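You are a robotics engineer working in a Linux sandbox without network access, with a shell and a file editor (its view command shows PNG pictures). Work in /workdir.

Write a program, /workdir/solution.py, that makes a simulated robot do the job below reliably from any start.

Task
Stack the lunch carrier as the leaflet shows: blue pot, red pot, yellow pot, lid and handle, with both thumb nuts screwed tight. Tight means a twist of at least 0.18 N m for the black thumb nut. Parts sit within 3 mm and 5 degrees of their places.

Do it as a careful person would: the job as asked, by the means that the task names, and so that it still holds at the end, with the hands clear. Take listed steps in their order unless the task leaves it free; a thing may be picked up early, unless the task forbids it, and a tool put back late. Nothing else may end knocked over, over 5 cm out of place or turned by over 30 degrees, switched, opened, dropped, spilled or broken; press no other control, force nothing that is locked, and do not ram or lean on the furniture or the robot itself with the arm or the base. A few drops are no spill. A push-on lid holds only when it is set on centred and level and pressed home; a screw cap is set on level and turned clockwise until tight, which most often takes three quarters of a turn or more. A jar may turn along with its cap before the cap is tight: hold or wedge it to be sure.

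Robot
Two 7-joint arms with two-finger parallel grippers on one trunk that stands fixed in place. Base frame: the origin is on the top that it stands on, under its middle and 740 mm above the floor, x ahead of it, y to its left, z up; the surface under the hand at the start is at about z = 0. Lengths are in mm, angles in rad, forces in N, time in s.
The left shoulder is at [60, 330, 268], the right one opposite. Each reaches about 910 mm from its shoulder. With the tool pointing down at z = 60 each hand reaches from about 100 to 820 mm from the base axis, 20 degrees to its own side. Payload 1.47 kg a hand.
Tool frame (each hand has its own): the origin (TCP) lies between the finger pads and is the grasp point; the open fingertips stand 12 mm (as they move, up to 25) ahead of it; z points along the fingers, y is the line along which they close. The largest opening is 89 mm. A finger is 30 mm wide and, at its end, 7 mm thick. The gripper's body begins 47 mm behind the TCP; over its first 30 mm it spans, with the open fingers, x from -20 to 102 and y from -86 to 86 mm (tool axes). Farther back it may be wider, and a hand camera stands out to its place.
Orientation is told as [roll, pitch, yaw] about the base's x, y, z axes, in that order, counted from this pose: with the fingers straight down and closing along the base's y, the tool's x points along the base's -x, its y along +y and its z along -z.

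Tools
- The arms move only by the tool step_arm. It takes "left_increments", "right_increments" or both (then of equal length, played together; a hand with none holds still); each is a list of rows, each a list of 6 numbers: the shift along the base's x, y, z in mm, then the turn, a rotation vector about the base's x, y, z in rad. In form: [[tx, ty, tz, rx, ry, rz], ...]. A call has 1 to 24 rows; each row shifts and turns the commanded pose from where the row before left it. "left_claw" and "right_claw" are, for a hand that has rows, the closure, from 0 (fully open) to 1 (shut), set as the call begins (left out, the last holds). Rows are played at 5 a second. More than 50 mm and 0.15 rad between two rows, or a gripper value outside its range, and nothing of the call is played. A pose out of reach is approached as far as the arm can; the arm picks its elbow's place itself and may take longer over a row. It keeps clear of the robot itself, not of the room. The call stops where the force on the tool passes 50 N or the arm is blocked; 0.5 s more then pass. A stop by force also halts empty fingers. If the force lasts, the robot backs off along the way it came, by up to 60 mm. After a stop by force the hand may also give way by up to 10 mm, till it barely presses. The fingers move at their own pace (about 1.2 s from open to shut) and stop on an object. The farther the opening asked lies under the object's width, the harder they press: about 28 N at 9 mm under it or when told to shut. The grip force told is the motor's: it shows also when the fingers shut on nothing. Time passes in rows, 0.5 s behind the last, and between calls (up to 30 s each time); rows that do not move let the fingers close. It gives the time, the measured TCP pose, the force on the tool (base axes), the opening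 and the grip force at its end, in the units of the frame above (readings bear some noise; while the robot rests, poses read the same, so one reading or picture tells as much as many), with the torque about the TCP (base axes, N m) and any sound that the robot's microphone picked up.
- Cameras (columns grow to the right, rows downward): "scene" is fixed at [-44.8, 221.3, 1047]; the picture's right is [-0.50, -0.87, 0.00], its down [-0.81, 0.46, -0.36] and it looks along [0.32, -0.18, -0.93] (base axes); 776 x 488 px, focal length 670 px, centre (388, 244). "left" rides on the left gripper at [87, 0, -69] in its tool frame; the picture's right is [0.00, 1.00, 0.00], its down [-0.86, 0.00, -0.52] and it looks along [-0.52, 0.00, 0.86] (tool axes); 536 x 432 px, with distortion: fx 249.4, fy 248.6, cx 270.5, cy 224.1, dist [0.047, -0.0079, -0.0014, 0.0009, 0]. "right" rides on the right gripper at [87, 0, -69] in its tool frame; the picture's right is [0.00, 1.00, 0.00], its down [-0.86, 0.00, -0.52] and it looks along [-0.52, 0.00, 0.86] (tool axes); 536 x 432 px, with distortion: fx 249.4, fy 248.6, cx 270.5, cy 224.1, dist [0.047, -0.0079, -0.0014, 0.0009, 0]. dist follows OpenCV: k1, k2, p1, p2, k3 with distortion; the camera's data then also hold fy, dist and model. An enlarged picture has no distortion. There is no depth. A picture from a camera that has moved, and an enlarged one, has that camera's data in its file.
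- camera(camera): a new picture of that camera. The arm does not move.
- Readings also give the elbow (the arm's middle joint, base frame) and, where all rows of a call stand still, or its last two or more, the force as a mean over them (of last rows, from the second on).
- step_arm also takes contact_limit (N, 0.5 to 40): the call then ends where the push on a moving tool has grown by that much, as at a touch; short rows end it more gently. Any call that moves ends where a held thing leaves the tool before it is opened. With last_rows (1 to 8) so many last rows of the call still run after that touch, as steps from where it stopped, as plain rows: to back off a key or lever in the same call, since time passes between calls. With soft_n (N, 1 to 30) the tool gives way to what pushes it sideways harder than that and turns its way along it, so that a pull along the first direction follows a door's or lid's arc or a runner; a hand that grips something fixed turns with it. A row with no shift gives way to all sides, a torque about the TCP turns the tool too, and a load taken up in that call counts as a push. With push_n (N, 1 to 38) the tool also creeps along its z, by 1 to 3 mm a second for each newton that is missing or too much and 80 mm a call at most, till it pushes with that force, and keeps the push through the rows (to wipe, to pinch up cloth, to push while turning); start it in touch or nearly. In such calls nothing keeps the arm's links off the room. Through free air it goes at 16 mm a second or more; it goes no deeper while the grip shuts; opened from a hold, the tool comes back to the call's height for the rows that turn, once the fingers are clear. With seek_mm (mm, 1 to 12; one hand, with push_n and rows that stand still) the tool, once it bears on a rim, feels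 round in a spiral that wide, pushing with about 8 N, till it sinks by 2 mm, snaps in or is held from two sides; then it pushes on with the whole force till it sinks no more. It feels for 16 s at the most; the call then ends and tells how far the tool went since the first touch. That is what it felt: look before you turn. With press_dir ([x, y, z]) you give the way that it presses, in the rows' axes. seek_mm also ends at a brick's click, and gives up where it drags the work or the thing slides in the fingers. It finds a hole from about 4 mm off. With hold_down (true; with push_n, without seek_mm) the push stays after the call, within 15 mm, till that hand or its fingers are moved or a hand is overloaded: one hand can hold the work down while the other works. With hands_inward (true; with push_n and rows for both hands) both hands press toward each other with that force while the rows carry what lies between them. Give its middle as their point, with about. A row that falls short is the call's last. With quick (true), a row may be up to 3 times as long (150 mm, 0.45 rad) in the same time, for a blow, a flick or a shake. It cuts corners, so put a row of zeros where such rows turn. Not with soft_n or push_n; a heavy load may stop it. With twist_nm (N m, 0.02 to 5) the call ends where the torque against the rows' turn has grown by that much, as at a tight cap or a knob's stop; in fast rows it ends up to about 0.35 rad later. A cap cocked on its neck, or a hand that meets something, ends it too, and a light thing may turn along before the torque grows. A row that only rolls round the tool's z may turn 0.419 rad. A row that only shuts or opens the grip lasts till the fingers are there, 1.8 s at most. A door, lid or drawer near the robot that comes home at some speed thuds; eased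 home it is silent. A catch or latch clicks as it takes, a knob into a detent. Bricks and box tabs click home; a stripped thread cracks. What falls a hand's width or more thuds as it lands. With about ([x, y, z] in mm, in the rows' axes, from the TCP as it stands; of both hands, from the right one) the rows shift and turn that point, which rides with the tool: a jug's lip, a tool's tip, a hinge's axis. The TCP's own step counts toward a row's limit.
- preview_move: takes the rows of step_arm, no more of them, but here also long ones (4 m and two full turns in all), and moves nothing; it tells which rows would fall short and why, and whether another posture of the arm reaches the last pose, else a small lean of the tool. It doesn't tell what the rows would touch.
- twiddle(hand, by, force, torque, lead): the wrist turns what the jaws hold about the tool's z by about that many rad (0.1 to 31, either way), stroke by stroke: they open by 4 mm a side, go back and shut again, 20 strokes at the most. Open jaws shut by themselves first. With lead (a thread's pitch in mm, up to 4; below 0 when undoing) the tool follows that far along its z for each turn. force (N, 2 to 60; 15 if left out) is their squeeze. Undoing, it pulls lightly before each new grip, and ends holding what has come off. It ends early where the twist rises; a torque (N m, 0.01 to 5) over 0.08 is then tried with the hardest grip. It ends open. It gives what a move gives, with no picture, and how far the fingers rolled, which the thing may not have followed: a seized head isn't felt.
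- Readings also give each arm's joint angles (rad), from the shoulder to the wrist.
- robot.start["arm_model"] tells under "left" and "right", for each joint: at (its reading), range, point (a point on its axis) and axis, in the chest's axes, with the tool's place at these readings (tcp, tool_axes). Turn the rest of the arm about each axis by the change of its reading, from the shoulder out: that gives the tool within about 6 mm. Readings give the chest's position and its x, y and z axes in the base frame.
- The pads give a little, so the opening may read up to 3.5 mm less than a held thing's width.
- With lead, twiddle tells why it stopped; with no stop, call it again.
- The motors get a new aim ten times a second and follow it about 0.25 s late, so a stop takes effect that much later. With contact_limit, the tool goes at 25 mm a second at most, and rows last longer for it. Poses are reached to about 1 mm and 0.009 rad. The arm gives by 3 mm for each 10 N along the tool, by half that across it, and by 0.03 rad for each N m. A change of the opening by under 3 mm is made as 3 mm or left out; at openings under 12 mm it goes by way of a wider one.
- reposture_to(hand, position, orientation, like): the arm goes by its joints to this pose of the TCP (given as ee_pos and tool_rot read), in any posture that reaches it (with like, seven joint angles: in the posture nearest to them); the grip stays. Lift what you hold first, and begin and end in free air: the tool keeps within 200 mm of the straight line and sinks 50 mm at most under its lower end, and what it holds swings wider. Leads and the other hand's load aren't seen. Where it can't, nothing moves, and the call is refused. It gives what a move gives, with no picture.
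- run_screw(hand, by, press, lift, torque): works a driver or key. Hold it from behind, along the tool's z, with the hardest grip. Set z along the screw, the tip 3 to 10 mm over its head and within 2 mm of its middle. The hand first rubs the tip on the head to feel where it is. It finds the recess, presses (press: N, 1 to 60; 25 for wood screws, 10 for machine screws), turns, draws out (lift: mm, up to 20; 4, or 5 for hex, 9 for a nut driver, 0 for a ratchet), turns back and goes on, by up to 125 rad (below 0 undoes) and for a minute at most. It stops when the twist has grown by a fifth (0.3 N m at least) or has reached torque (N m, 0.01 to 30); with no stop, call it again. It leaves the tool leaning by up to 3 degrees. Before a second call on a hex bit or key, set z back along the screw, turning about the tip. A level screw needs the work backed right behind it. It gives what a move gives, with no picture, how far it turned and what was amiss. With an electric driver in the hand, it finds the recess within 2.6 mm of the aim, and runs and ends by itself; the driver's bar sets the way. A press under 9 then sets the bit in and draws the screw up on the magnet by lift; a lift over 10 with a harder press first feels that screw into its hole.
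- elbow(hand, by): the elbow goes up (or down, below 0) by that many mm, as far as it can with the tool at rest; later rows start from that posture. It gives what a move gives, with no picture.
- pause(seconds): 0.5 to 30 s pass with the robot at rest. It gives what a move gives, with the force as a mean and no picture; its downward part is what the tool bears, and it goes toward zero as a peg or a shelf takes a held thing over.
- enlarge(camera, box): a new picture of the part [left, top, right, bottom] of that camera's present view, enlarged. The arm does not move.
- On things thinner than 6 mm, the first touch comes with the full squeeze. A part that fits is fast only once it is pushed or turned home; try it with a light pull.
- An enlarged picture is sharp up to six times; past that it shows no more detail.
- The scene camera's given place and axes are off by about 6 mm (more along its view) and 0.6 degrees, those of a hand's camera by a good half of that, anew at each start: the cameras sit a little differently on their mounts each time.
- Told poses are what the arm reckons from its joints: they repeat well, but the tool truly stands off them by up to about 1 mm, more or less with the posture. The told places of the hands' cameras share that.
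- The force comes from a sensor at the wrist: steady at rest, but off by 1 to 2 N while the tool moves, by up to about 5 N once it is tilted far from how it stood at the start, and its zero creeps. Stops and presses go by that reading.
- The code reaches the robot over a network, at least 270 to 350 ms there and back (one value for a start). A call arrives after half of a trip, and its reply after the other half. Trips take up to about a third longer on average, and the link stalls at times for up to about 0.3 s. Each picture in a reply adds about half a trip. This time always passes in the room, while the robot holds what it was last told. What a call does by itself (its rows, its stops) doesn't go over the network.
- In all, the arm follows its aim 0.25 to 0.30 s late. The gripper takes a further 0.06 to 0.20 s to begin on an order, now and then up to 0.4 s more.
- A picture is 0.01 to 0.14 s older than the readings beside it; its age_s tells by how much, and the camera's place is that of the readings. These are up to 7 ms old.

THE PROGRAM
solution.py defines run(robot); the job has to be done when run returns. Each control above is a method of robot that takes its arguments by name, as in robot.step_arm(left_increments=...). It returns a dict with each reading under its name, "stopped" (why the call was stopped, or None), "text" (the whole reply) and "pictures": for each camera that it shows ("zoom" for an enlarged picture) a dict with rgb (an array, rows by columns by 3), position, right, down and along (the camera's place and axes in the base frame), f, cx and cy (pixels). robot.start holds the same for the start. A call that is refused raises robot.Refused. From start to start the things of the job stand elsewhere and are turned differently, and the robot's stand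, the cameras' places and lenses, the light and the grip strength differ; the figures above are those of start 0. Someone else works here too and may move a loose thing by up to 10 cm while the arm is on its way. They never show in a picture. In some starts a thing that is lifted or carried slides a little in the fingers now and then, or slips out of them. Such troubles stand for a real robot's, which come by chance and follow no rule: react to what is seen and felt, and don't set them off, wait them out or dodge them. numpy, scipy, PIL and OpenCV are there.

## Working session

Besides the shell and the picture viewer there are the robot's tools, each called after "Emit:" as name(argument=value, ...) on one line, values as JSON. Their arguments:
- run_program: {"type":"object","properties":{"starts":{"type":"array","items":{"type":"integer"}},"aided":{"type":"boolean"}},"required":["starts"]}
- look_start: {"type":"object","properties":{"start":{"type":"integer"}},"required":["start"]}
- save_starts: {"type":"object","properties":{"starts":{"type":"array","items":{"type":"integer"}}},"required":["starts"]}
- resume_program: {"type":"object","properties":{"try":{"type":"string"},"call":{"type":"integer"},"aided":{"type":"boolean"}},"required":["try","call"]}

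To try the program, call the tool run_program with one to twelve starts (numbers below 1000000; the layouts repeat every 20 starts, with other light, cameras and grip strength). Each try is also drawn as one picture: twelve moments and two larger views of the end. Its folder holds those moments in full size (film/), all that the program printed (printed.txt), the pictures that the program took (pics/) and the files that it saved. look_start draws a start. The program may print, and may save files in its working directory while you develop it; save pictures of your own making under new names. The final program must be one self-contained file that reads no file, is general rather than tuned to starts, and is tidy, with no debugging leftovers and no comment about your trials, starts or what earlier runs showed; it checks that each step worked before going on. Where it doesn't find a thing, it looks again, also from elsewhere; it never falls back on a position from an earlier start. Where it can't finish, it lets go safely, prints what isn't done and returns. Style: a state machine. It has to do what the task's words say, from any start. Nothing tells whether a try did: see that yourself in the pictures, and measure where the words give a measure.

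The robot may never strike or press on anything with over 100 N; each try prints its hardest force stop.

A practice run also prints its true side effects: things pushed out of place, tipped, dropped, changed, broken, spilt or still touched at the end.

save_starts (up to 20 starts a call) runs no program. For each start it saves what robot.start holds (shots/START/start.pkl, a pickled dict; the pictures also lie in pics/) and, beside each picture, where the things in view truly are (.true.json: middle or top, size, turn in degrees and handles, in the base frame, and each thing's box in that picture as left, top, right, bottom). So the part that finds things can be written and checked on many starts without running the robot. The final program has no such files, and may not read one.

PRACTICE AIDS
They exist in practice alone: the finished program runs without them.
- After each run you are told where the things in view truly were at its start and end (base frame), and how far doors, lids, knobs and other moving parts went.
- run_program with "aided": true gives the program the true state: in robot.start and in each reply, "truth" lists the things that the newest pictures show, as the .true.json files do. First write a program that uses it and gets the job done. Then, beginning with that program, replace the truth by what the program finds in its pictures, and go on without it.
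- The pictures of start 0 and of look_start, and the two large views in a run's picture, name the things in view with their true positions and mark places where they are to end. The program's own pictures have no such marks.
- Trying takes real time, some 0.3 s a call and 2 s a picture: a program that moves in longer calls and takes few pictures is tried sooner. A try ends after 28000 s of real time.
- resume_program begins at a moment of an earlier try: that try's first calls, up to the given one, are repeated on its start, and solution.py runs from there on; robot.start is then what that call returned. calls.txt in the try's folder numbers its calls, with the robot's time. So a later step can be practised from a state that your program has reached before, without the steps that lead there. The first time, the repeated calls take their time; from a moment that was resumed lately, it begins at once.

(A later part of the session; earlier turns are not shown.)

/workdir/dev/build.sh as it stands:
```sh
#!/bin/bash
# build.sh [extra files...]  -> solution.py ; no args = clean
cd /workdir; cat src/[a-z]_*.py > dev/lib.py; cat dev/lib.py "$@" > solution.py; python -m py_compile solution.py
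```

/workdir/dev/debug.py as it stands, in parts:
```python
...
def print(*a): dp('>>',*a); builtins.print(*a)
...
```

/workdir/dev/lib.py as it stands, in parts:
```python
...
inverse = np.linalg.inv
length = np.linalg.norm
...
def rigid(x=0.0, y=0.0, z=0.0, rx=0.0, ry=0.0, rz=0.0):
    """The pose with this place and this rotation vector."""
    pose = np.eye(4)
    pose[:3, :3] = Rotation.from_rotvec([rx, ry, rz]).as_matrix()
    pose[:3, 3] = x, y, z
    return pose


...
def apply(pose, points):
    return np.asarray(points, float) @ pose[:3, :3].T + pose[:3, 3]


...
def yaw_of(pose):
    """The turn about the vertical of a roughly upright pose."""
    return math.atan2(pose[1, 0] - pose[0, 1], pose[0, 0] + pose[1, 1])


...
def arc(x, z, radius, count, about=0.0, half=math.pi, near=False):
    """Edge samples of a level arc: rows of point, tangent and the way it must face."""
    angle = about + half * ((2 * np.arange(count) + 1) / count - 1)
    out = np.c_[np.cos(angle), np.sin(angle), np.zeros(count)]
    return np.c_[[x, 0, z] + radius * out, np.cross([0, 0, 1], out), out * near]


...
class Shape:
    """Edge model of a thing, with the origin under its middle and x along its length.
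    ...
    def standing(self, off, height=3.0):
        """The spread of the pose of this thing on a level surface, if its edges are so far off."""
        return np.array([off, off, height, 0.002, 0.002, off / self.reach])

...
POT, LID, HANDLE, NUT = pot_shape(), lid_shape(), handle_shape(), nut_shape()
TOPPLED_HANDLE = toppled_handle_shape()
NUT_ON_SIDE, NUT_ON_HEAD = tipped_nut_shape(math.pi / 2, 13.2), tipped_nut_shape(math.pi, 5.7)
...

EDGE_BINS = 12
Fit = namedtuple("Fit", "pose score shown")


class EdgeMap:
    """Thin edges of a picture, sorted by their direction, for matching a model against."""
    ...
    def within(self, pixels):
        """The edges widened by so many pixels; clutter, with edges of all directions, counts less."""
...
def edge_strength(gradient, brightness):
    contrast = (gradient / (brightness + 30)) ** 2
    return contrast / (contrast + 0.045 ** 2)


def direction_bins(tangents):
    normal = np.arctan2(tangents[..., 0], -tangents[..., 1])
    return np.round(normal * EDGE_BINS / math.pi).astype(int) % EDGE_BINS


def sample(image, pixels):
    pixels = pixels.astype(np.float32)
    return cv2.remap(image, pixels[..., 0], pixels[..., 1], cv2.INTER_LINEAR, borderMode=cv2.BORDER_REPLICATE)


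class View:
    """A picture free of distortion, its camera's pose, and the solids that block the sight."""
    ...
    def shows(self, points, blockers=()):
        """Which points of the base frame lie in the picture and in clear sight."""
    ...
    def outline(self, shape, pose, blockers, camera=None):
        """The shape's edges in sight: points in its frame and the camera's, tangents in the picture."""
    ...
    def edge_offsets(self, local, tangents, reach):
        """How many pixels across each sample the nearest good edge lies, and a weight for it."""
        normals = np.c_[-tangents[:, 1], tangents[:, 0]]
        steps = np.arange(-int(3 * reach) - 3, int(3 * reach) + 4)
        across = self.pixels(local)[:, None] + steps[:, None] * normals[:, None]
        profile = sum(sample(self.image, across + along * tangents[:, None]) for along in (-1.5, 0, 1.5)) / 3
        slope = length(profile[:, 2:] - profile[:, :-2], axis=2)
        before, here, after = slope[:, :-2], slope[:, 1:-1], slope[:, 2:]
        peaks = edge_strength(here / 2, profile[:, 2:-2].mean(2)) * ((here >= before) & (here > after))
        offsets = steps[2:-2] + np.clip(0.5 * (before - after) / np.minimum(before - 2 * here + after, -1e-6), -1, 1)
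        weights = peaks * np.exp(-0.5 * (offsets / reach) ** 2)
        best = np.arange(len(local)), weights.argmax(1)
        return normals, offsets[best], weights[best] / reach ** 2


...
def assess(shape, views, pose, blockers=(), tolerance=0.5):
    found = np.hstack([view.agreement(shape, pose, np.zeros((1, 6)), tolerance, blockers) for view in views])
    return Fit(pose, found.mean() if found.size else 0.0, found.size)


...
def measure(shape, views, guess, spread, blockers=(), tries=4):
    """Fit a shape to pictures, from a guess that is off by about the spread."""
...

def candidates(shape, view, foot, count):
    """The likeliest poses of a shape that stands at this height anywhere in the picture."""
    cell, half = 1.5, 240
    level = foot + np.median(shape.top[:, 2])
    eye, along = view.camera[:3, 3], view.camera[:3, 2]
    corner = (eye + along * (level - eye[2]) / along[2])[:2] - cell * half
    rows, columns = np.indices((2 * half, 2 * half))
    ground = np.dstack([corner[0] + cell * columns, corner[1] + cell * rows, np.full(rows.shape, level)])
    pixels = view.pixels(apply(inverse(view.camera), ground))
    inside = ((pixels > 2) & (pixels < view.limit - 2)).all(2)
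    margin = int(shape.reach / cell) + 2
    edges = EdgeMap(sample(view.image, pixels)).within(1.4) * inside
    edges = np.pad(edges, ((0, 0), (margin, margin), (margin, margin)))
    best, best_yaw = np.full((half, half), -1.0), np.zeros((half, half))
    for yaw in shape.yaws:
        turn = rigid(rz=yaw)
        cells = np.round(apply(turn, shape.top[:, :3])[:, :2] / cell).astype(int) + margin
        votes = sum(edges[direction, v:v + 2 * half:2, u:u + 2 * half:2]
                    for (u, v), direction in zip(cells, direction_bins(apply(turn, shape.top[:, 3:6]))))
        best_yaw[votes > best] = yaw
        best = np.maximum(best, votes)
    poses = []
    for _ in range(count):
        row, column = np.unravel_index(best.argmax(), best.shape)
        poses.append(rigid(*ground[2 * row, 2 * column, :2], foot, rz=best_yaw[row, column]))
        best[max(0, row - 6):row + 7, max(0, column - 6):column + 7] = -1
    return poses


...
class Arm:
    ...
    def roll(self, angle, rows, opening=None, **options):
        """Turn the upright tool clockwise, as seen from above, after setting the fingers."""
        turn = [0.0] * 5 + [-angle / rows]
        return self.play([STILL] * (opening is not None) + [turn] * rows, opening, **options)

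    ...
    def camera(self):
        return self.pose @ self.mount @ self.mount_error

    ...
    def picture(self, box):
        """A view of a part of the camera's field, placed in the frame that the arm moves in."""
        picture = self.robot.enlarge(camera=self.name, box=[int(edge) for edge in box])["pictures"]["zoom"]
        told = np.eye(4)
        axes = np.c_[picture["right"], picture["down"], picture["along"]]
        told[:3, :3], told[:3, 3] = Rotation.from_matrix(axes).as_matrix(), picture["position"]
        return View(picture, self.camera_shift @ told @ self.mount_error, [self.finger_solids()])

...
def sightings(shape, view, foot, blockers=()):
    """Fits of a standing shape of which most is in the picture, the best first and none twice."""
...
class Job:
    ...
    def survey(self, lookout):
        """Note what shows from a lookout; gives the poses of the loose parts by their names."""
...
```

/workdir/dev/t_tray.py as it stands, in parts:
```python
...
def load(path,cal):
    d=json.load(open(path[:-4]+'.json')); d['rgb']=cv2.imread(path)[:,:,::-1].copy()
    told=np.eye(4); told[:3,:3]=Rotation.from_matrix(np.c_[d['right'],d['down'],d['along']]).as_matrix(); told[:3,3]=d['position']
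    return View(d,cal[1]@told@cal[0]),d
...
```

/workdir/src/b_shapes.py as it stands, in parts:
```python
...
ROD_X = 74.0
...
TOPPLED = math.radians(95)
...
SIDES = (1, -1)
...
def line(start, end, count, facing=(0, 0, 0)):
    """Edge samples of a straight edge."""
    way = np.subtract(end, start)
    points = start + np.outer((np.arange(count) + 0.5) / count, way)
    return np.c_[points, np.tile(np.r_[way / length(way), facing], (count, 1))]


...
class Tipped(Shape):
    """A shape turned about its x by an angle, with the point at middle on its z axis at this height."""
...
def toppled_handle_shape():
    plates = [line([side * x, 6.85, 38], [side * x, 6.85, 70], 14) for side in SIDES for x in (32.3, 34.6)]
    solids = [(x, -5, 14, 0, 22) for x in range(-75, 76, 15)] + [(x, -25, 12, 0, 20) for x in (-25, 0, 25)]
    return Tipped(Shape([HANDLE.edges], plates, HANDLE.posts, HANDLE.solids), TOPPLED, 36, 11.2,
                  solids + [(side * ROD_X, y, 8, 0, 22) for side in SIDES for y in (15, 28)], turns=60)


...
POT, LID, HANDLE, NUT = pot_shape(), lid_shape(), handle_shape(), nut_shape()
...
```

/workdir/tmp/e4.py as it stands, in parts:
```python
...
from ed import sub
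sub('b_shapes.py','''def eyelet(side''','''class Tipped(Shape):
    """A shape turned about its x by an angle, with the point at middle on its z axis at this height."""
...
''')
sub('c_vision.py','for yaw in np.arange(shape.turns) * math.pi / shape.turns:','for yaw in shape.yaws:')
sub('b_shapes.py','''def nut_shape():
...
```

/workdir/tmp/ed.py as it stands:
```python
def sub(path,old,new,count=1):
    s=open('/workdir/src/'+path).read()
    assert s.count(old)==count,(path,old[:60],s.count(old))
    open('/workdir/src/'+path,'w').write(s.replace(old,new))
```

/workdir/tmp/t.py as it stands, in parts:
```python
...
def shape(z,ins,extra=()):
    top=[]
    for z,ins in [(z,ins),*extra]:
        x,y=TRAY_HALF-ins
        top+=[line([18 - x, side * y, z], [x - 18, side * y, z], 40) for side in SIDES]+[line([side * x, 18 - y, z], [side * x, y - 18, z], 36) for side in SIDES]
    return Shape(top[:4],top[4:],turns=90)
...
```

View /workdir/tmp/a.png

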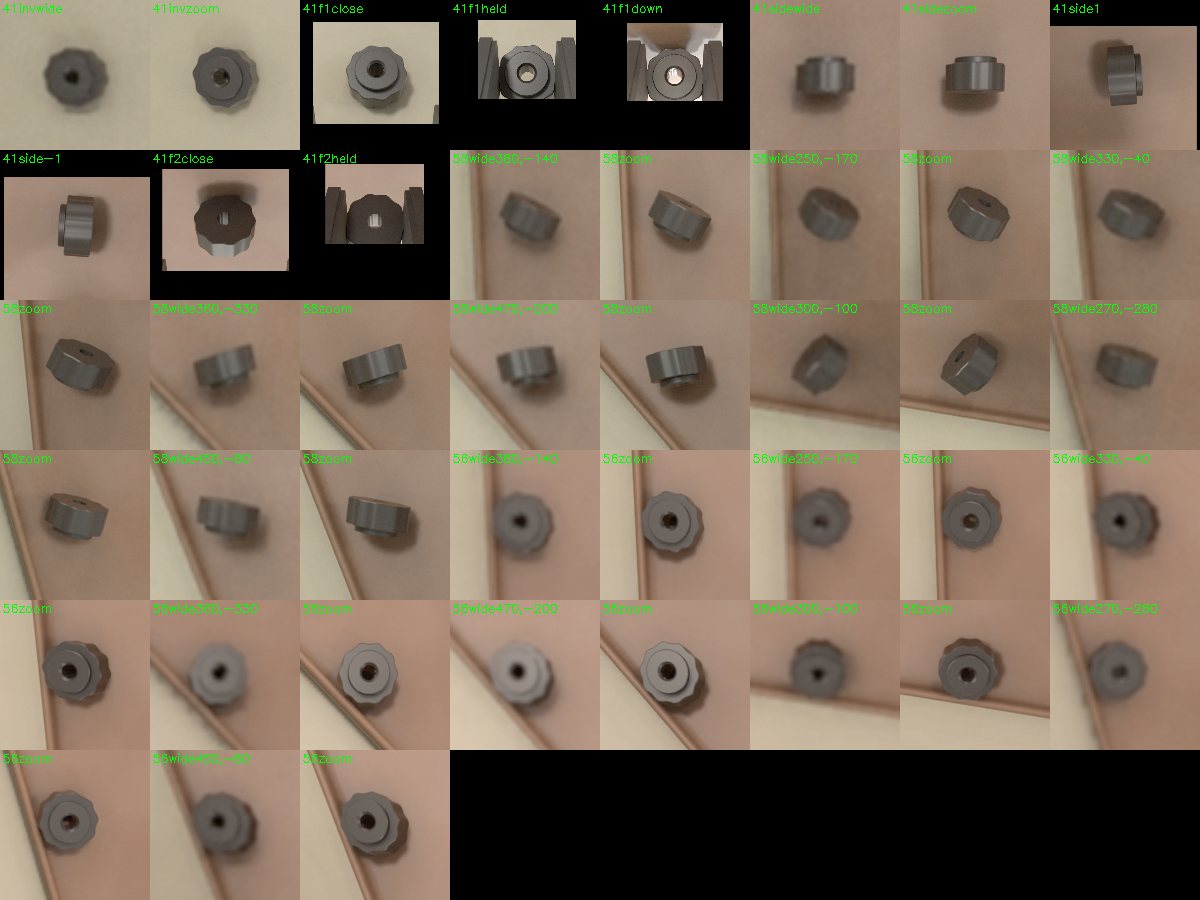

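```bash
cd /workdir && cat > tmp/e1.py <<'E'
import sys; sys.path.insert(0,'/workdir/tmp')
from ed import sub
sub('c_vision.py','''def candidates(shape, view, foot, count):
    """The likeliest poses of a shape that stands at this height anywhere in the picture."""
    cell, half = 1.5, 240
    level = foot + np.median(shape.top[:, 2])
    eye, along = view.camera[:3, 3], view.camera[:3, 2]
    corner = (eye + along * (level - eye[2]) / along[2])[:2] - cell * half
    rows, columns = np.indices((2 * half, 2 * half))
    ground = np.dstack([corner[0] + cell * columns, corner[1] + cell * rows, np.full(rows.shape, level)])
    pixels = view.pixels(apply(inverse(view.camera), ground))
    inside = ((pixels > 2) & (pixels < view.limit - 2)).all(2)
    margin = int(shape.reach / cell) + 2
    edges = EdgeMap(sample(view.image, pixels)).within(1.4) * inside
    edges = np.pad(edges, ((0, 0), (margin, margin), (margin, margin)))
    best, best_yaw = np.full((half, half), -1.0), np.zeros((half, half))
    for yaw in shape.yaws:
        turn = rigid(rz=yaw)
        cells = np.round(apply(turn, shape.top[:, :3])[:, :2] / cell).astype(int) + margin
        votes = sum(edges[direction, v:v + 2 * half:2, u:u + 2 * half:2]
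                    for (u, v), direction in zip(cells, direction_bins(apply(turn, shape.top[:, 3:6]))))
        best_yaw[votes > best] = yaw
        best = np.maximum(best, votes)
    poses = []
    for _ in range(count):
        row, column = np.unravel_index(best.argmax(), best.shape)
        poses.append(rigid(*ground[2 * row, 2 * column, :2], foot, rz=best_yaw[row, column]))
        best[max(0, row - 6):row + 7, max(0, column - 6):column + 7] = -1
    return poses
''','''def ground_plan(view, level):
    """The picture as it falls on a level plane: each cell's place and colour, and whether it shows."""
    eye, along = view.camera[:3, 3], view.camera[:3, 2]
    corner = (eye + along * (level - eye[2]) / along[2])[:2] - CELL * CELLS / 2
    rows, columns = np.indices((CELLS, CELLS))
    ground = np.dstack([corner[0] + CELL * columns, corner[1] + CELL * rows, np.full(rows.shape, level)])
    pixels = view.pixels(apply(inverse(view.camera), ground))
    return ground, sample(view.image, pixels), ((pixels > 2) & (pixels < view.limit - 2)).all(2)


def peaks(votes, count):
    """Row and column of the highest peaks."""
    for _ in range(count):
        row, column = np.unravel_index(votes.argmax(), votes.shape)
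        yield row, column
        votes[max(0, row - 6):row + 7, max(0, column - 6):column + 7] = -1


def candidates(shape, view, foot, count):
    """The likeliest poses of a shape that stands at this height anywhere in the picture."""
    ground, image, inside = ground_plan(view, foot + np.median(shape.top[:, 2]))
    margin = int(shape.reach / CELL) + 2
    edges = np.pad(EdgeMap(image).within(1.4) * inside, ((0, 0), (margin, margin), (margin, margin)))
    best, best_yaw = np.full((2, CELLS // 2, CELLS // 2), -1.0)
    for yaw in shape.yaws:
        turn = rigid(rz=yaw)
        cells = np.round(apply(turn, shape.top[:, :3])[:, :2] / CELL).astype(int) + margin
        votes = sum(edges[direction, v:v + CELLS:2, u:u + CELLS:2]
                    for (u, v), direction in zip(cells, direction_bins(apply(turn, shape.top[:, 3:6]))))
        best_yaw[votes > best] = yaw
        best = np.maximum(best, votes)
    return [rigid(*ground[2 * row, 2 * column, :2], foot, rz=best_yaw[row, column]) for row, column in peaks(best, count)]


def spots(view, level, count):
    """Places of a nut's size that differ in colour from nearly all round them."""
    ground, image, inside = ground_plan(view, level)
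    colour = np.log(cv2.GaussianBlur(image, (0, 0), 3.5 / CELL).clip(0) + 30)
    ring = np.round(arc(0, 0, 23 / CELL, 12)[:, :2]).astype(int)
    contrast = np.sort([length(colour - np.roll(colour, shift, (0, 1)), axis=2) for shift in ring], axis=0)
    votes = (contrast[:3].mean(0) * inside)[::2, ::2]
    return [ground[2 * row, 2 * column] for row, column in peaks(votes, count)]
''')
sub('c_vision.py','EDGE_BINS = 12\n','EDGE_BINS = 12\nCELL, CELLS = 1.5, 480\n')
sub('c_vision.py','''        peaks = edge_strength(here / 2, profile[:, 2:-2].mean(2)) * ((here >= before) & (here > after))''','''        crests = edge_strength(here / 2, profile[:, 2:-2].mean(2)) * ((here >= before) & (here > after))''')
sub('c_vision.py','weights = peaks * np.exp','weights = crests * np.exp')
E
python tmp/e1.py && dev/build.sh && cat > tmp/t_spot.py <<'E'
import sys,glob,pickle,time; sys.path.insert(0,'/workdir/dev')
from lib import *
np.set_printoptions(precision=0,suppress=True,linewidth=200)
def rank(v,truth):
    sp=np.array(spots(v,14,20)); out=[]
    for t in truth:
        if 'nut' not in t['name']: continue
        c=np.array(t['centre'],float)
        if c[2]>60 or not v.shows(c[None])[0]: continue
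        d=length(sp[:,:2]-c[:2],axis=1); k=np.argmax(d<14) if (d<14).any() else -1
        out.append('%s%d(%.0f)'%('S' if 45<t['tilt']<135 else 'I' if t['tilt']>135 else 'u',k,d[k]))
    return ' '.join(out)
for r in ('027_start41','028_start58','028_start56','028_start40'):
  print(r,*[rank(View(d['pic'],d['cam'],d['block']),d['truth']) for d in pickle.load(open('/workdir/runs/%s/shots.pkl'%r,'rb')) if 'wide' in d['tag']],sep=' | ')
E
python tmp/t_spot.py; python - <<'E'
import pickle
d=pickle.load(open('/workdir/runs/011_start28/survey.pkl','rb')) if False else None
import glob; f=sorted(glob.glob('/workdir/runs/*/survey.pkl')); print(len(f),f[:2]); d=pickle.load(open(f[-1],'rb')); print(type(d),len(d)); 
x=d[0] if isinstance(d,list) else d; print({k:type(v) for k,v in x.items()} if isinstance(x,dict) else [type(v) for v in x])
E
cat dev/t_survey.py
```

```text
027_start41 | I0(2) | S0(8) | u-1(318)
028_start58 | S4(1) u5(13) | S12(7) u-1(337) | S5(5) u3(3) | S1(4) u-1(338) | S3(6) u-1(372) | S16(10) u14(2) | S0(5) u-1(283) | S11(3) u4(11)
028_start56 | u-1(480) I5(3) | u-1(319) I1(3) | u-1(102) I3(2) | I-1(173) | I15(12) | u-1(450) I4(4) | u-1(449) I8(3) | I7(3)
028_start40 | u-1(415) u-1(368) | u-1(240) u-1(299) | u10(6) u7(7) | u-1(272) u-1(282) | u19(5) u-1(104) | u-1(302) u-1(204) | u-1(174) u-1(148) | u-1(244) u-1(148)
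20 ['/workdir/runs/009_start20/survey.pkl', '/workdir/runs/009_start21/survey.pkl']
<class 'dict'> 3
{'views': <class 'list'>, 'cal': <class 'dict'>, 'truth': <class 'list'>}
import sys,glob,pickle,time; sys.path.insert(0,'dev')
from lib import *
names={'frame':(FRAME,0,(0,)),'blue':(POT,2.5,(1,)),'yellow':(POT,2.5,(1,)),'red':(POT,2.5,(3,)),'lid':(LID,2.5,(3,)),'handle':(HANDLE,2.5,(3,)),'nut':(NUT,2.5,(2,)),'tray':(TRAY,0,(3,))}
res={}
for f in sorted(glob.glob('runs/*/survey.pkl')):
    S=pickle.load(open(f,'rb')); V=[View(v['pic'],v['cam'],v['block']) for v in S['views']]
    for n,(sh,foot,vi) in names.items():
        if len(sys.argv)>1 and n not in sys.argv[1:]: continue
        T=[t for t in S['truth'] if n in t['name'] and (n!='tray' or t['centre'][1]<100)]
        same=[t for t in S['truth'] if 'pot' in t['name'] and 'lid' not in t['name']] if sh is POT else T
        v=V[vi[0]]; t0=time.time()
        C=[measure(sh,[v],c,standing(2.5,.04)) for c in candidates(sh,v,foot,6)]
        dt=time.time()-t0
        for t in T:
            d=[length(c.pose[:2,3]-t['centre'][:2]) for c in C]; k=int(np.argmin(d))
            false=[c.score for c in C if min(length(c.pose[:2,3]-q['centre'][:2]) for q in same)>12]
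            res.setdefault(n,[]).append((int(f.split('start')[1][:2]),k,d[k],np.degrees(wrap(2*(yaw_of(C[k].pose)-np.radians(t['yaw'])))/2)*(sh.turns>1),C[k].score,max(false+[0]),dt))
for n,r in res.items():
    r=np.array(r); ok=r[:,2]<10
    print(n,'missed',r[~ok,0],'maxrank',r[ok,1].max(),'err %.1f/%.1f'%(np.median(r[ok,2]),r[ok,2].max()),'yaw %.1f'%abs(r[ok,3]).max(),'score min/med %.2f %.2f'%(r[ok,4].min(),np.median(r[ok,4])),'false med/max %.2f %.2f'%(np.median(r[:,5]),r[:,5].max()),'t %.1f'%r[:,6].mean())
```

```bash
cd /workdir && cat > tmp/t_spot2.py <<'E'
import sys,glob,pickle,time; sys.path.insert(0,'/workdir/dev')
from lib import *
ims=[]
for r,idx in (('027_start41',(0,1)),('028_start58',(1,5)),('028_start56',(3,)),('028_start40',(2,))):
  W=[d for d in pickle.load(open('/workdir/runs/%s/shots.pkl'%r,'rb')) if 'wide' in d['tag']]
  for i in idx:
    d=W[i]; v=View(d['pic'],d['cam'],d['block']); im=(255*(d['pic']['rgb'][:,:,::-1]/255.)**0.7).astype(np.uint8).copy()
    for k,p in enumerate(v.pixels(apply(inverse(v.camera),np.array(spots(v,14,10))))):
        cv2.circle(im,(int(p[0]),int(p[1])),16,(0,255,0),1); cv2.putText(im,str(k),(int(p[0])+15,int(p[1])-8),0,0.6,(0,0,255),2)
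    ims.append(cv2.resize(im,None,fx=.75,fy=.75,interpolation=cv2.INTER_AREA))
cv2.imwrite('tmp/a.png',np.vstack([np.hstack(ims[:3]),np.hstack(ims[3:])]))
E
python tmp/t_spot2.py
```

```text
(no output)
```

View /workdir/tmp/a.png

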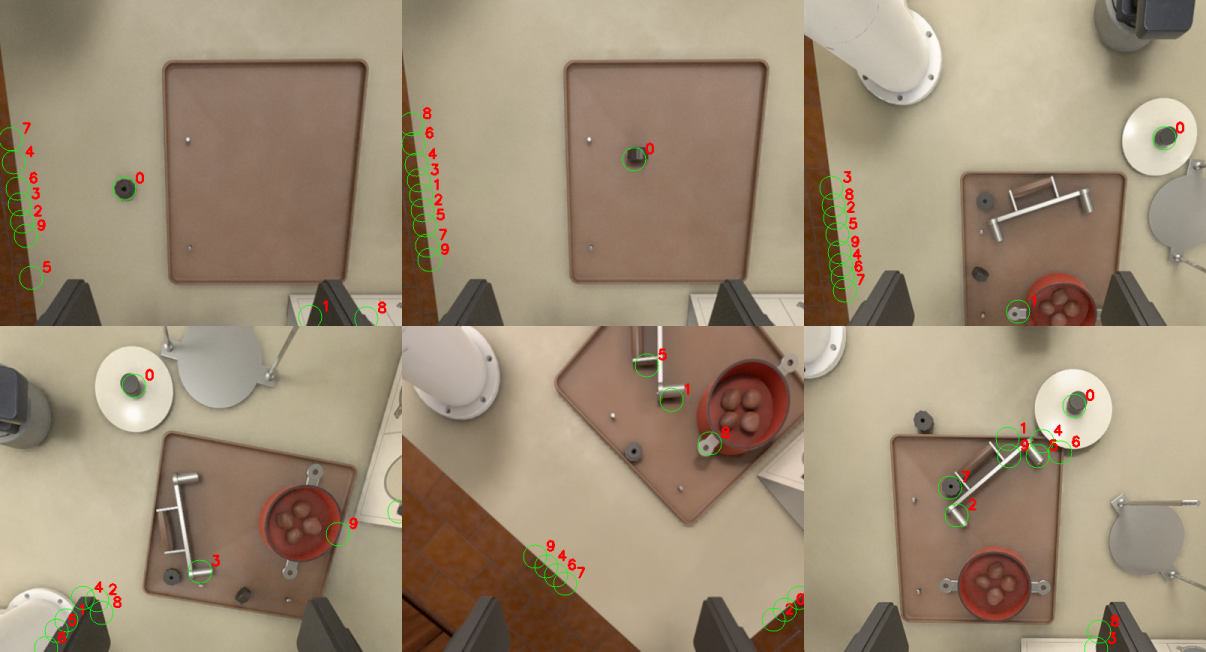

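```bash
cd /workdir && cat > tmp/e1.py <<'E'
import sys; sys.path.insert(0,'/workdir/tmp')
from ed import sub
sub('c_vision.py','''    """Places of a nut's size that differ in colour from nearly all round them."""
    ground, image, inside = ground_plan(view, level)
    colour = np.log(cv2.GaussianBlur(image, (0, 0), 3.5 / CELL).clip(0) + 30)
    ring = np.round(arc(0, 0, 23 / CELL, 12)[:, :2]).astype(int)
    contrast = np.sort([length(colour - np.roll(colour, shift, (0, 1)), axis=2) for shift in ring], axis=0)
    votes = (contrast[:3].mean(0) * inside)[::2, ::2]
''','''    """Places of a nut's size that are darker and less red than nearly all round them."""
    ground, image, inside = ground_plan(view, level)
    red = np.log(cv2.GaussianBlur(image[..., 0], (0, 0), 3.5 / CELL).clip(0) + 30)
    ring = np.round(arc(0, 0, 23 / CELL, 12)[:, :2]).astype(int)
    contrast = np.sort([np.roll(red, shift, (0, 1)) - red for shift in ring], axis=0)
    votes = (contrast[1] * inside)[::2, ::2]
''')
E
python tmp/e1.py && dev/build.sh && python tmp/t_spot.py; cat > tmp/t_spot3.py <<'E'
exec(open('/workdir/tmp/t_spot.py').read().split('for r in')[0])
for f in sorted(glob.glob('/workdir/runs/*/survey.pkl')):
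    S=pickle.load(open(f,'rb')); print(f[-13:-11],*[rank(View(v['pic'],v['cam'],v['block']),S['truth']) for v in S['views'][2:4]],sep=' | ')
E
python tmp/t_spot3.py
```

```text
027_start41 | I0(2) | S0(6) | u0(3)
028_start58 | S2(3) u6(10) | S1(6) u3(1) | S1(2) u2(3) | S0(4) u4(13) | S1(3) u-1(405) | S1(5) u2(7) | S0(5) u5(4) | S3(2) u5(11)
028_start56 | u-1(314) I1(3) | u8(2) I1(3) | u7(2) I1(2) | I2(2) | I5(2) | u-1(316) I1(5) | u4(5) I1(7) | I0(3)
028_start40 | u-1(403) u-1(302) | u-1(255) u1(8) | u2(4) u1(7) | u-1(50) u-1(64) | u-1(47) u-1(62) | u-1(241) u2(4) | u-1(294) u2(7) | u-1(235) u-1(198)
20 | u3(2) u1(2) | u3(12) u4(12)
21 | u2(9) u1(10) | u2(6) u3(10)
22 | u2(6) u1(3) | u3(13) u2(4)
23 | u2(3) u1(3) | u3(11) u2(3)
24 | u1(8) u2(7) | u3(6) u-1(266)
25 | u3(3) u1(2) | u5(9)
26 | u2(4) u1(5) | u7(4) u-1(326)
27 | u1(3) u2(4) | u3(4)
28 | u2(4) u1(2) | u3(1) u2(3)
29 | u1(5) u2(4) | u4(7)
30 | u2(3) u1(2) | u-1(95) u4(3)
31 | u1(4) u2(3) | u3(12)
32 | u3(1) u1(1) | 
33 | u1(2) u2(2) | u3(12)
34 | u2(2) u1(3) | u4(2) u2(2)
35 | u1(5) u2(3) | u2(3) u-1(201)
36 | u3(2) u1(2) | u-1(261) u5(3)
37 | u2(5) u1(9) | u4(6) u3(7)
38 | u1(6) u2(4) | u3(5) u4(3)
39 | u1(4) u2(5) | u3(6) u5(6)
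```

```bash
cd /workdir && cat > tmp/t_lies.py <<'E'
import sys,glob,pickle,time; sys.path.insert(0,'/workdir/dev')
from lib import *
np.set_printoptions(precision=0,suppress=True,linewidth=200)
rnd=np.random.default_rng(0)
def lies(v,c,off=4,yaw=None):
    out=[]
    for sh,yaws in ((NUT,[0]),(NUT_ON_HEAD,[0]),(NUT_ON_SIDE,np.arange(8)*math.tau/8)):
        fits=[measure(sh,[v],rigid(c[0],c[1],2.5,rz=y),sh.standing(off),tries=1 if len(yaws)>1 else 3) for y in yaws]
        out.append(max(fits,key=lambda f:f.score))
    return out
def job(a):
    tag,d,t=a
    v=View(d['pic'],d['cam'],d['block']); c=np.array(t['centre'],float); t0=time.time()
    F=lies(v,c[:2]+rnd.normal(size=2)*3)
    return '%s tilt %d | '%(tag,t['tilt'])+' '.join('%.2f'%f.score for f in F)+' | %s %d'%(F[int(np.argmax([f.score for f in F]))].pose[:3,3]-c*(1,1,0),math.degrees(yaw_of(F[2].pose)))+' %.1fs'%(time.time()-t0)
if __name__=='__main__':
  J=[]
  for r in ('027_start41','028_start58','028_start56'):
    for d in pickle.load(open('/workdir/runs/%s/shots.pkl'%r,'rb')):
        if not any(k in d['tag'] for k in ('zoom','close','side1','side-1')): continue
        tn=[t for t in d['truth'] if 'nut' in t['name'] and t['centre'][2]<60]; tn.sort(key=lambda t:-t['tilt'])
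        J.append((r[-2:]+d['tag'],d,tn[0]))
  from multiprocessing import Pool
  print(*Pool(4).map(job,J),sep='\n')
E
nproc; python tmp/t_lies.py
```

```text
2
41invzoom tilt 180 | 0.68 0.61 0.23 | [ 1.  1. -1.] 172 2.0s
41f1close tilt 180 | 0.69 0.71 0.36 | [ 1. -0.  1.] 23 2.4s
41sidezoom tilt 90 | 0.25 0.24 0.44 | [ 2. -0.  8.] 89 3.5s
41side1 tilt 90 | 0.35 0.33 0.49 | [2. 0. 5.] 90 3.2s
41side-1 tilt 90 | 0.35 0.36 0.48 | [2. 0. 9.] 90 3.8s
41f2close tilt 90 | 0.32 0.29 0.58 | [2. 0. 6.] 89 3.6s
41upzoom tilt 0 | 0.75 0.40 0.22 | [1. 1. 1.] 147 3.6s
58zoom tilt 90 | 0.22 0.23 0.50 | [-5.  2.  3.] -119 3.2s
58zoom tilt 90 | 0.27 0.27 0.53 | [-6.  2.  4.] -118 2.9s
58zoom tilt 90 | 0.19 0.17 0.49 | [-5.  3.  3.] -119 3.1s
58zoom tilt 90 | 0.23 0.20 0.47 | [-4.  3.  5.] -118 3.2s
58zoom tilt 90 | 0.26 0.20 0.38 | [-3.  4.  4.] -118 3.4s
58zoom tilt 90 | 0.21 0.19 0.50 | [-3.  4.  2.] -118 2.9s
58zoom tilt 90 | 0.20 0.21 0.50 | [-4.  2.  2.] -119 3.5s
58zoom tilt 90 | 0.21 0.21 0.46 | [-4.  4.  5.] -118 3.1s
56zoom tilt 180 | 0.60 0.63 0.19 | [-2. -3.  0.] 47 2.5s
56zoom tilt 180 | 0.66 0.63 0.22 | [-3. -2. -1.] -120 2.9s
56zoom tilt 180 | 0.62 0.60 0.21 | [-2. -1. -1.] 83 2.4s
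56zoom tilt 180 | 0.67 0.68 0.30 | [-3. -1.  0.] 179 3.0s
56zoom tilt 180 | 0.65 0.68 0.24 | [-3. -1.  1.] 94 1.6s
56zoom tilt 180 | 0.62 0.55 0.19 | [-4.  0. -2.] 85 2.7s
56zoom tilt 180 | 0.66 0.66 0.30 | [-2. -2. -2.] -179 1.7s
56zoom tilt 180 | 0.62 0.58 0.21 | [-2. -2. -2.] 169 3.4s
```

```bash
cd /workdir && cat > tmp/t_lies2.py <<'E'
import sys,glob,pickle,time; sys.path.insert(0,'/workdir/dev')
from lib import *
np.set_printoptions(precision=2,suppress=True,linewidth=200)
COLLAR=Shape([arc(0,14.8,9.6,60)])
def job(a):
    tag,d,c,tilt=a
    v=View(d['pic'],d['cam'],d['block'])
    F=[measure(sh,[v],rigid(c[0],c[1],2.5),sh.standing(3),tries=2) for sh in (NUT,NUT_ON_HEAD)]
    col=assess(COLLAR,[v],F[1].pose).score
    col2=measure(COLLAR,[v],F[0].pose,np.array([.5,.5,2,.002,.002,.01]),tries=1).score
    return tilt,F[0].score,F[1].score,F[1].score/F[0].score,col,col2
if __name__=='__main__':
  J=[]
  for r in ('027_start41','028_start56'):
    for d in pickle.load(open('/workdir/runs/%s/shots.pkl'%r,'rb')):
        if not any(k in d['tag'] for k in ('zoom','close')): continue
        tn=[t for t in d['truth'] if 'nut' in t['name'] and t['centre'][2]<60]; tn.sort(key=lambda t:-t['tilt'])
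        if tn[0]['tilt']!=90: J.append((r[-2:]+d['tag'],d,tn[0]['centre'],tn[0]['tilt']))
  for f in sorted(glob.glob('runs/02[23]_start*/m*_NUT.pkl')):
    m=pickle.load(open(f,'rb'))
    if abs(m['spread'][0]-3)<.01 and m['spread'][3]<0.01 and m['fit'][0][2,3]<10 and m['fit'][1]>0.45:
        c=m['fit'][0][:3,3]; t=min([t for t in m['truth'] if 'nut' in t['name']],key=lambda t:length(t['centre'][:2]-c[:2]))
        J.append((f,m['views'][0],c,t['tilt']))
  from multiprocessing import Pool
  R=np.array(Pool(2).map(job,J))
  for name,sel in (('up',R[:,0]<20),('inv',R[:,0]>160)):
    print(name,sel.sum()); print(np.percentile(R[sel,1:],[0,10,50,90,100],axis=0))
E
python tmp/t_lies2.py
```

```text
up 97
[[ 0.59  0.37  0.53 -0.02  0.02]
 [ 0.65  0.4   0.58  0.03  0.11]
 [ 0.71  0.43  0.61  0.09  0.22]
 [ 0.73  0.46  0.67  0.2   0.27]
 [ 0.75  0.5   0.72  0.27  0.3 ]]
inv 11
[[0.6  0.55 0.9  0.59 0.58]
 [0.61 0.58 0.9  0.59 0.6 ]
 [0.65 0.63 1.01 0.68 0.67]
 [0.68 0.68 1.05 0.81 0.8 ]
 [0.69 0.71 1.06 0.81 0.81]]
```

```bash
cd /workdir && cat > tmp/t_top.py <<'E'
import sys,glob,pickle,time; sys.path.insert(0,'/workdir/dev')
from lib import *
np.set_printoptions(precision=0,suppress=True,linewidth=200)
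def ps(f): return '%s/%d %.2f'%(f.pose[:3,3],math.degrees(yaw_of(f.pose)),f.score)
def job(a):
    r,d=a; v=View(d['pic'],d['cam'],d['block']); h=[t for t in d['truth'] if 'handle' in t['name']]
    F=sightings(TOPPLED_HANDLE,v,5); ok=[bool(h) and length(f.pose[:2,3]-h[0]['centre'][:2])<15 for f in F]
    im=np.clip(v.rgb,0,255).astype(np.uint8)[:,:,::-1].copy()
    for f in F[:1]:
        for u,w in v.pixels(v.outline(TOPPLED_HANDLE,f.pose,())[1]): cv2.circle(im,(int(u*16),int(w*16)),14,(0,255,0),-1,cv2.LINE_AA,4)
    return r[-2:]+d['tag'][0]+' '+' '.join(('*' if o else '')+'%.2f'%f.score for f,o in zip(F[:3],ok)),im if d['tag']=='handle' else None
if __name__=='__main__':
  J=[(r,d) for r in ('028_start40','028_start56','028_start58') for d in pickle.load(open('/workdir/runs/%s/shots.pkl'%r,'rb')) if d['tag']=='handle' or 'wide' in d['tag']]
  from multiprocessing import Pool
  R=Pool(2).map(job,J); print(*[r[0] for r in R],sep=' | ')
  ims=[r[1] for r in R if r[1] is not None]; ims=[ims[i] for i in (1,3,6,11)]
  cv2.imwrite('tmp/a.png',np.vstack([np.hstack(ims[:2]),np.hstack(ims[2:])]))
E
python tmp/t_top.py
```

```text
40w *0.46 0.21 0.19 | 40w 0.30 *0.29 0.27 | 40w *0.45 0.33 0.31 | 40w 0.33 0.32 0.29 | 40w 0.40 0.31 0.28 | 40w *0.47 0.30 0.24 | 40w 0.40 *0.34 0.26 | 40w *0.52 0.30 0.26 | 40h *0.57 0.32 0.28 | 40h *0.45 0.40 0.27 | 40h *0.55 0.21 | 40h *0.57 0.35 0.30 | 56w *0.48 0.35 0.29 | 56w *0.38 0.16 0.16 | 56w 0.46 *0.45 0.31 | 56w 0.29 0.25 0.24 | 56w 0.31 0.29 0.18 | 56w *0.41 0.31 0.25 | 56w *0.34 0.28 0.27 | 56w *0.47 0.27 0.22 | 56h *0.59 0.31 0.27 | 56h *0.44 0.31 0.25 | 56h *0.51 0.29 0.25 | 56h *0.59 0.32 0.18 | 58w *0.43 0.27 0.23 | 58w *0.35 0.24 0.20 | 58w *0.42 0.33 0.29 | 58w 0.30 0.29 0.23 | 58w *0.52 0.41 0.25 | 58w *0.37 0.29 0.24 | 58w *0.40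 0.27 0.26 | 58w *0.46 0.34 0.23 | 58h *0.60 0.37 0.20 | 58h *0.48 0.42 0.20 | 58h *0.53 0.35 | 58h *0.63 0.35 0.21
```

View /workdir/tmp/a.png

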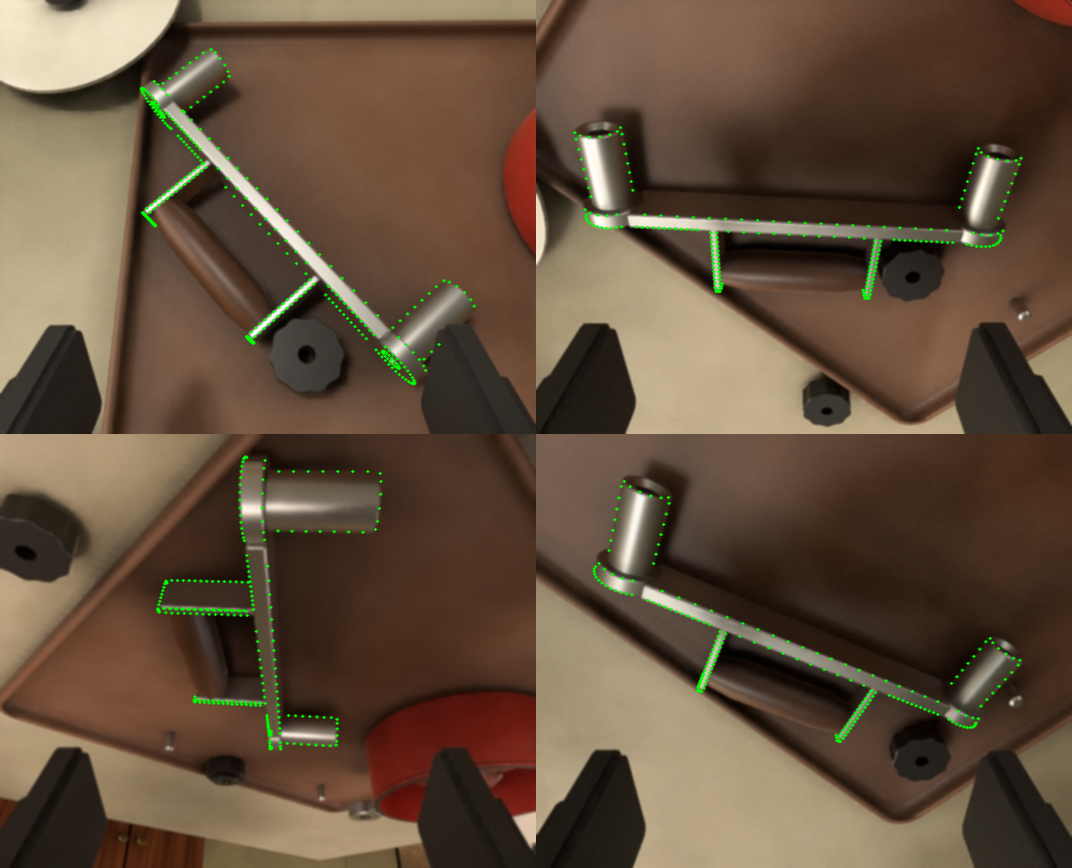

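```bash
cd /workdir && cat > tmp/e1.py <<'E'
import sys; sys.path.insert(0,'/workdir/tmp')
from ed import sub
sub('b_shapes.py','''    plates = [line([side * x, 6.85, 38], [side * x, 6.85, 70], 14) for side in SIDES for x in (32.3, 34.6)]
    solids = [(x, -5, 14, 0, 22) for x in range(-75, 76, 15)] + [(x, -25, 12, 0, 20) for x in (-25, 0, 25)]
    return Tipped(Shape([HANDLE.edges], plates, HANDLE.posts, HANDLE.solids), TOPPLED, 36, 11.2,
                  solids + [(side * ROD_X, y, 8, 0, 22) for side in SIDES for y in (15, 28)], turns=60)
''','''    edges = [line([-62, 9.7, z], [62, 9.7, z], 24) for z in (30.1, 36)]
    solids = [(x, 2, 6, 0, 22) for x in range(-80, 81, 10)] + [(x, -26, 9, 0, 18) for x in (-26, -13, 0, 13, 26)]
    for side in SIDES:
        edges += [line([side * x, 6.85, 38], [side * x, 6.85, 70], 12) for x in (32.3, 34.6)]
        edges += [arc(side * ROD_X, z, radius, 10, math.pi / 2, 1.3) for z, radius in ((0, 7.8), (36.1, 11.4))]
        solids += [(side * ROD_X, y, 8, 0, 22) for y in (15, 28)]
    return Tipped(Shape(edges, posts=[(side * ROD_X, 7.8, 1, 29, 14) for side in SIDES]), TOPPLED, 36, 11.2, solids, turns=60)
''')
E
python tmp/e1.py && dev/build.sh && python tmp/t_top.py
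```

```text
40w *0.49 0.34 0.27 | 40w *0.46 0.26 0.25 | 40w *0.47 0.29 0.28 | 40w 0.33 0.32 0.31 | 40w  | 40w *0.51 0.33 0.30 | 40w *0.50 0.28 0.28 | 40w *0.54 0.36 0.30 | 40h *0.57 0.27 0.23 | 40h *0.58 0.36 0.30 | 40h *0.58 0.29 0.27 | 40h *0.59 0.28 0.24 | 56w *0.50 0.31 0.29 | 56w *0.51 0.27 0.26 | 56w *0.48 0.27 0.25 | 56w 0.33 0.33 0.31 | 56w 0.29 0.29 0.26 | 56w *0.46 0.27 0.27 | 56w *0.46 0.28 0.27 | 56w *0.57 0.26 0.26 | 56h *0.61 0.30 0.24 | 56h *0.58 0.32 0.22 | 56h *0.58 0.34 0.26 | 56h *0.61 0.25 0.23 | 58w *0.40 0.26 0.25 | 58w *0.43 0.26 0.25 | 58w *0.39 0.27 0.27 | 58w *0.53 0.33 0.32 | 58w *0.57 0.25 0.24 | 58w *0.36 0.25 0.22 | 58w *0.50 0.29 0.27 | 58w *0.43 0.26 0.26 | 58h *0.61 0.33 0.26 | 58h *0.60 0.36 0.26 | 58h *0.59 0.38 0.23 | 58h *0.64 0.31 0.29
```

```bash
cd /workdir && grep -v "tw \|true frame" runs/023_start43/dbg.txt | cut -c1-170 | awk '/search lid/{exit} {print}' | sed -n 1,140p
```

```text
0s search blue pot
5s approach blue pot
   extra {'left hand out of reach, approached as far as the arm can': 'row 1'}
12s calibrate blue pot
   m1 POT [431.6 353.8   8.7]/88.9/t0.4 sc 0.67 n 250  
   m2 POT [431.1 353.9   9.8]/89.0/t0.2 sc 0.66 n 273  
   m3 POT [427.9 355.2   9.1]/88.9/t0.5 sc 0.70 n 248  
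   m4 POT [428.1 353.8   9.4]/88.9/t0.1 sc 0.65 n 274  
34s approach blue pot
   m5 POT [429.3 354.8   6.1]/89.1/t0.1 sc 0.71 n 198  
50s pick blue pot
   ! step_arm stopped in row 5 (left hand): the held thing left the tool;  [375.2, 356.7, 90.4] [0.0, 0.1, -0.4] 0.0
>> blue pot: the hand did not get where it was to go
60s recover blue pot
64s search blue pot
67s approach blue pot
   extra {'left hand out of reach, approached as far as the arm can': 'row 1'}
   m6 POT [425.5 354.7   5.7]/90.2/t0.1 sc 0.72 n 199  
83s pick blue pot
   m7 POT [422.1 354.7  35. ]/90.5/t4.9 sc 0.71 n 171  
   slid [-0.   3.3  4.7 -5.   0.1 -0.3] held [  0.1 -50.4  55.1] open 6.5
92s aim blue pot
   m8 carrier [378.6 108.1   0.3]/79.3/t0.1 sc 0.59 n 333  
   m9 POT [378.5 109.1 179.2]/79.3/t0.5 sc 0.67 n 170  
   slid [-0.2 -0.1  0.3 -0.1 -0.  -0. ] held [ -0.2 -50.5  55.4] open 6.5
   m10 FRAME [378.7 108.6   0.4]/79.2/t0.1 sc 0.47 n 518 [0.48, 0.46] 
   m11 POT [378.9 109.  152.7]/79.3/t0.2 sc 0.67 n 170  
   slid [-0.1  0.1 -0.3  0.1  0.1 -0. ] held [ -0.3 -50.4  55.1] open 6.5
109s thread blue pot
112s lower blue pot
   ! step_arm stopped in row 9 (left hand): the force on the tool changed  [324.5, 118.9, 57.7] [0.0, -0.1, -2.7] 6.5
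   m12 POT [378.  108.2   7.3]/79.1/t0.1 sc 0.65 n 170  
   slid [ 0.4  0.2 -0.2 -0.   0.1  0.1] held [  0.1 -50.2  54.9] open 6.5
128s inspect blue pot
   m13 POT [378.7 108.8   6.6]/79.3/t0.5 sc 0.52 n 260  
131s search red pot
139s approach red pot
   extra {'right hand out of reach, approached as far as the arm can': 'row 1'}
150s calibrate red pot
   m14 POT [ 436.4 -131.6    4.6]/92.4/t0.4 sc 0.73 n 250  
   m15 POT [ 437.9 -129.6    4. ]/92.5/t0.2 sc 0.70 n 274  
   m16 POT [ 441.2 -129.4    5. ]/92.4/t0.1 sc 0.73 n 248  
   m17 POT [ 441.  -132.4    3.7]/92.4/t0.3 sc 0.71 n 269  
177s approach red pot
   extra {'right hand out of reach, approached as far as the arm can': 'row 1'}
   m18 POT [ 438.5 -130.6    5.5]/92.3/t0.1 sc 0.76 n 195  
194s pick red pot
   m19 POT [ 434.2 -130.7   35.6]/92.6/t5.3 sc 0.72 n 170  
   slid [ 0.1 -3.7  5.4  5.1  0.1 -0.3] held [-0.1 50.3 54.4] open 6.8
203s aim red pot
   ! step_arm stopped in row 5 (right hand): the held thing left the tool; [384.0, -132.9, 249.4] [-0.3, -0.4, -0.4] 0.0
>> red pot: the hand did not get where it was to go
206s recover red pot
210s inspect red pot
   m20 POT [374.9 113.4  18.9]/80.0/t8.6 sc 0.35 n 262  
214s search red pot
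218s approach red pot
   m21 POT [ 401.3 -135.6    5.6]/96.2/t0.1 sc 0.73 n 196  
233s pick red pot
   m22 POT [ 396.9 -136.5   35.7]/96.3/t5.2 sc 0.74 n 171  
   slid [-0.6 -3.1  4.6  4.5  0.1  0.2] held [-0.4 50.5 54.4] open 6.8
242s aim red pot
   extra {'right hand out of reach, approached as far as the arm can': 'row 1'}
   m23 carrier [379.5 107.7   1.1]/79.3/t0.0 sc 0.50 n 485  
   m24 POT [380.  107.8 180.4]/79.5/t0.3 sc 0.68 n 169  
   slid [ 0.5  0.3  0.1  0.1 -0.1 -0.1] held [ 0.  50.8 54.5] open 6.8
   m25 FRAME [379.2 108.2   0.7]/79.5/t0.2 sc 0.45 n 382 [0.47, 0.41] 
   m26 POT [379.6 107.9 153. ]/79.4/t0.3 sc 0.67 n 170  
   slid [-0.2 -0.5 -0.5 -0.   0.   0.1] held [-0.2 50.3 54. ] open 6.8
256s thread red pot
260s lower red pot
   ! step_arm stopped in row 9 (right hand): the force on the tool changed [325.4, 118.2, 96.0] [-0.4, -0.3, -2.5] 6.8
   m27 POT [379.1 108.3  46.5]/79.4/t0.0 sc 0.67 n 170  
   slid [ 0.2 -0.1  0.  -0.   0.1 -0.1] held [-0.  50.2 54. ] open 6.8
274s inspect red pot
   m28 POT [379.2 108.6  46.9]/79.3/t0.3 sc 0.56 n 260  
277s search yellow pot
285s approach yellow pot
   m29 POT [282.9 357.4   6.6]/89.0/t0.1 sc 0.73 n 197  
306s pick yellow pot
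   m30 POT [288.  357.3  36.9]/88.5/t4.9 sc 0.71 n 170  
   slid [-0.4  3.7  5.  -4.7  0.2 -0. ] held [ -0.4 -49.9  54.8] open 6.5
315s aim yellow pot
   extra {'left hand out of reach, approached as far as the arm can': 'row 1'}
   m31 carrier [378.3 108.6   0.7]/79.2/t0.2 sc 0.53 n 489  
   m32 POT [378.7 112.9 189.1]/-105.4/t12.8 sc 0.28 n 152  
   m33 POT [361.2 113.1 151.5]/-103.2/t21.7 sc 0.64 n 185  
   slid [ -0.9  20.5  27.1 -21.5   0.6   2.3] held [ -1.2 -29.4  81.9] open 6.5
   m34 FRAME [379.2 108.1   0.6]/79.4/t0.0 sc 0.46 n 259 [0.49, 0.39] 
   ! step_arm stopped in row 3 (left hand): the held thing left the tool;  [317.3, 115.5, 213.6] [0.5, -1.4, 0.8] 0.0
>> yellow pot: the hand did not get where it was to go
336s recover yellow pot
340s inspect yellow pot
   m35 POT [378.6 104.7 106.1]/-100.5/t14.6 sc 0.30 n 270  
344s search yellow pot
>> yellow pot: it is not to be seen
398s recover yellow pot
   extra {'left hand out of reach, approached as far as the arm can': 'row 1'}
408s inspect yellow pot
   m36 POT [378.  100.6 119. ]/-100.4/t20.4 sc 0.64 n 277  
413s approach yellow pot
   m37 POT [378.9 100.  119.2]/-100.2/t20.3 sc 0.62 n 195  
426s pick yellow pot
   m38 POT [366.1 103.3 134.6]/-103.8/t24.8 sc 0.62 n 180  
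   slid [  0.4 -11.6  21.2  14.7   0.1   1. ] held [ 0.2 41.8 70.6] open 7.6
435s aim yellow pot
435s put_down yellow pot
   ! step_arm stopped in row 9 (right hand): the force on the tool changed [325.7, 130.0, 187.6] [1.3, 2.6, -3.2] 6.5
>> yellow pot: something is in the way of setting it down
441s recover yellow pot
   m39 POT [383.8 104.2 214.3]/-98.3/t16.2 sc 0.70 n 181  
   slid [ 4.4  5.2 -3.  -5.6  5.   0.2] held [ 4.6 47.  67.6] open 6.5
444s aim yellow pot
   extra {'right hand out of reach, approached as far as the arm can': 'row 1'}
   m40 carrier [374.2 119.7   1.1]/72.3/t0.4 sc 0.49 n 469  
   m41 POT [373.  121.7 179.7]/-107.6/t0.8 sc 0.69 n 181  
   slid [ 0.5  0.3 -0.2 -0.2  0.1 -0. ] held [ 5.1 47.3 67.4] open 6.5
   m42 FRAME [372.7 119.5   0.9]/72.4/t0.0 sc 0.46 n 295 [0.51, 0.39] 
   m43 POT [372.9 118.7 153. ]/-107.6/t0.2 sc 0.69 n 183  
   slid [ 0.7 -0.8 -0.3 -0.  -0.  -0. ] held [ 5.8 46.5 67.1] open 6.5
461s thread yellow pot
464s lower yellow pot
   ! step_arm stopped in row 10 (right hand): the force on the tool change [319.2, 135.7, 146.7] [-0.3, -0.1, -2.3] 6.1
   m44 POT [373.9 118.3  87.9]/-107.6/t1.2 sc 0.66 n 179  
   slid [-0.8  1.4 -0.5 -1.3  0.1  0.1] held [ 5.  47.9 66.6] open 6.1
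476s inspect yellow pot
   m45 POT [373.1 118.5  86.3]/-107.5/t0.5 sc 0.59 n 248  
```

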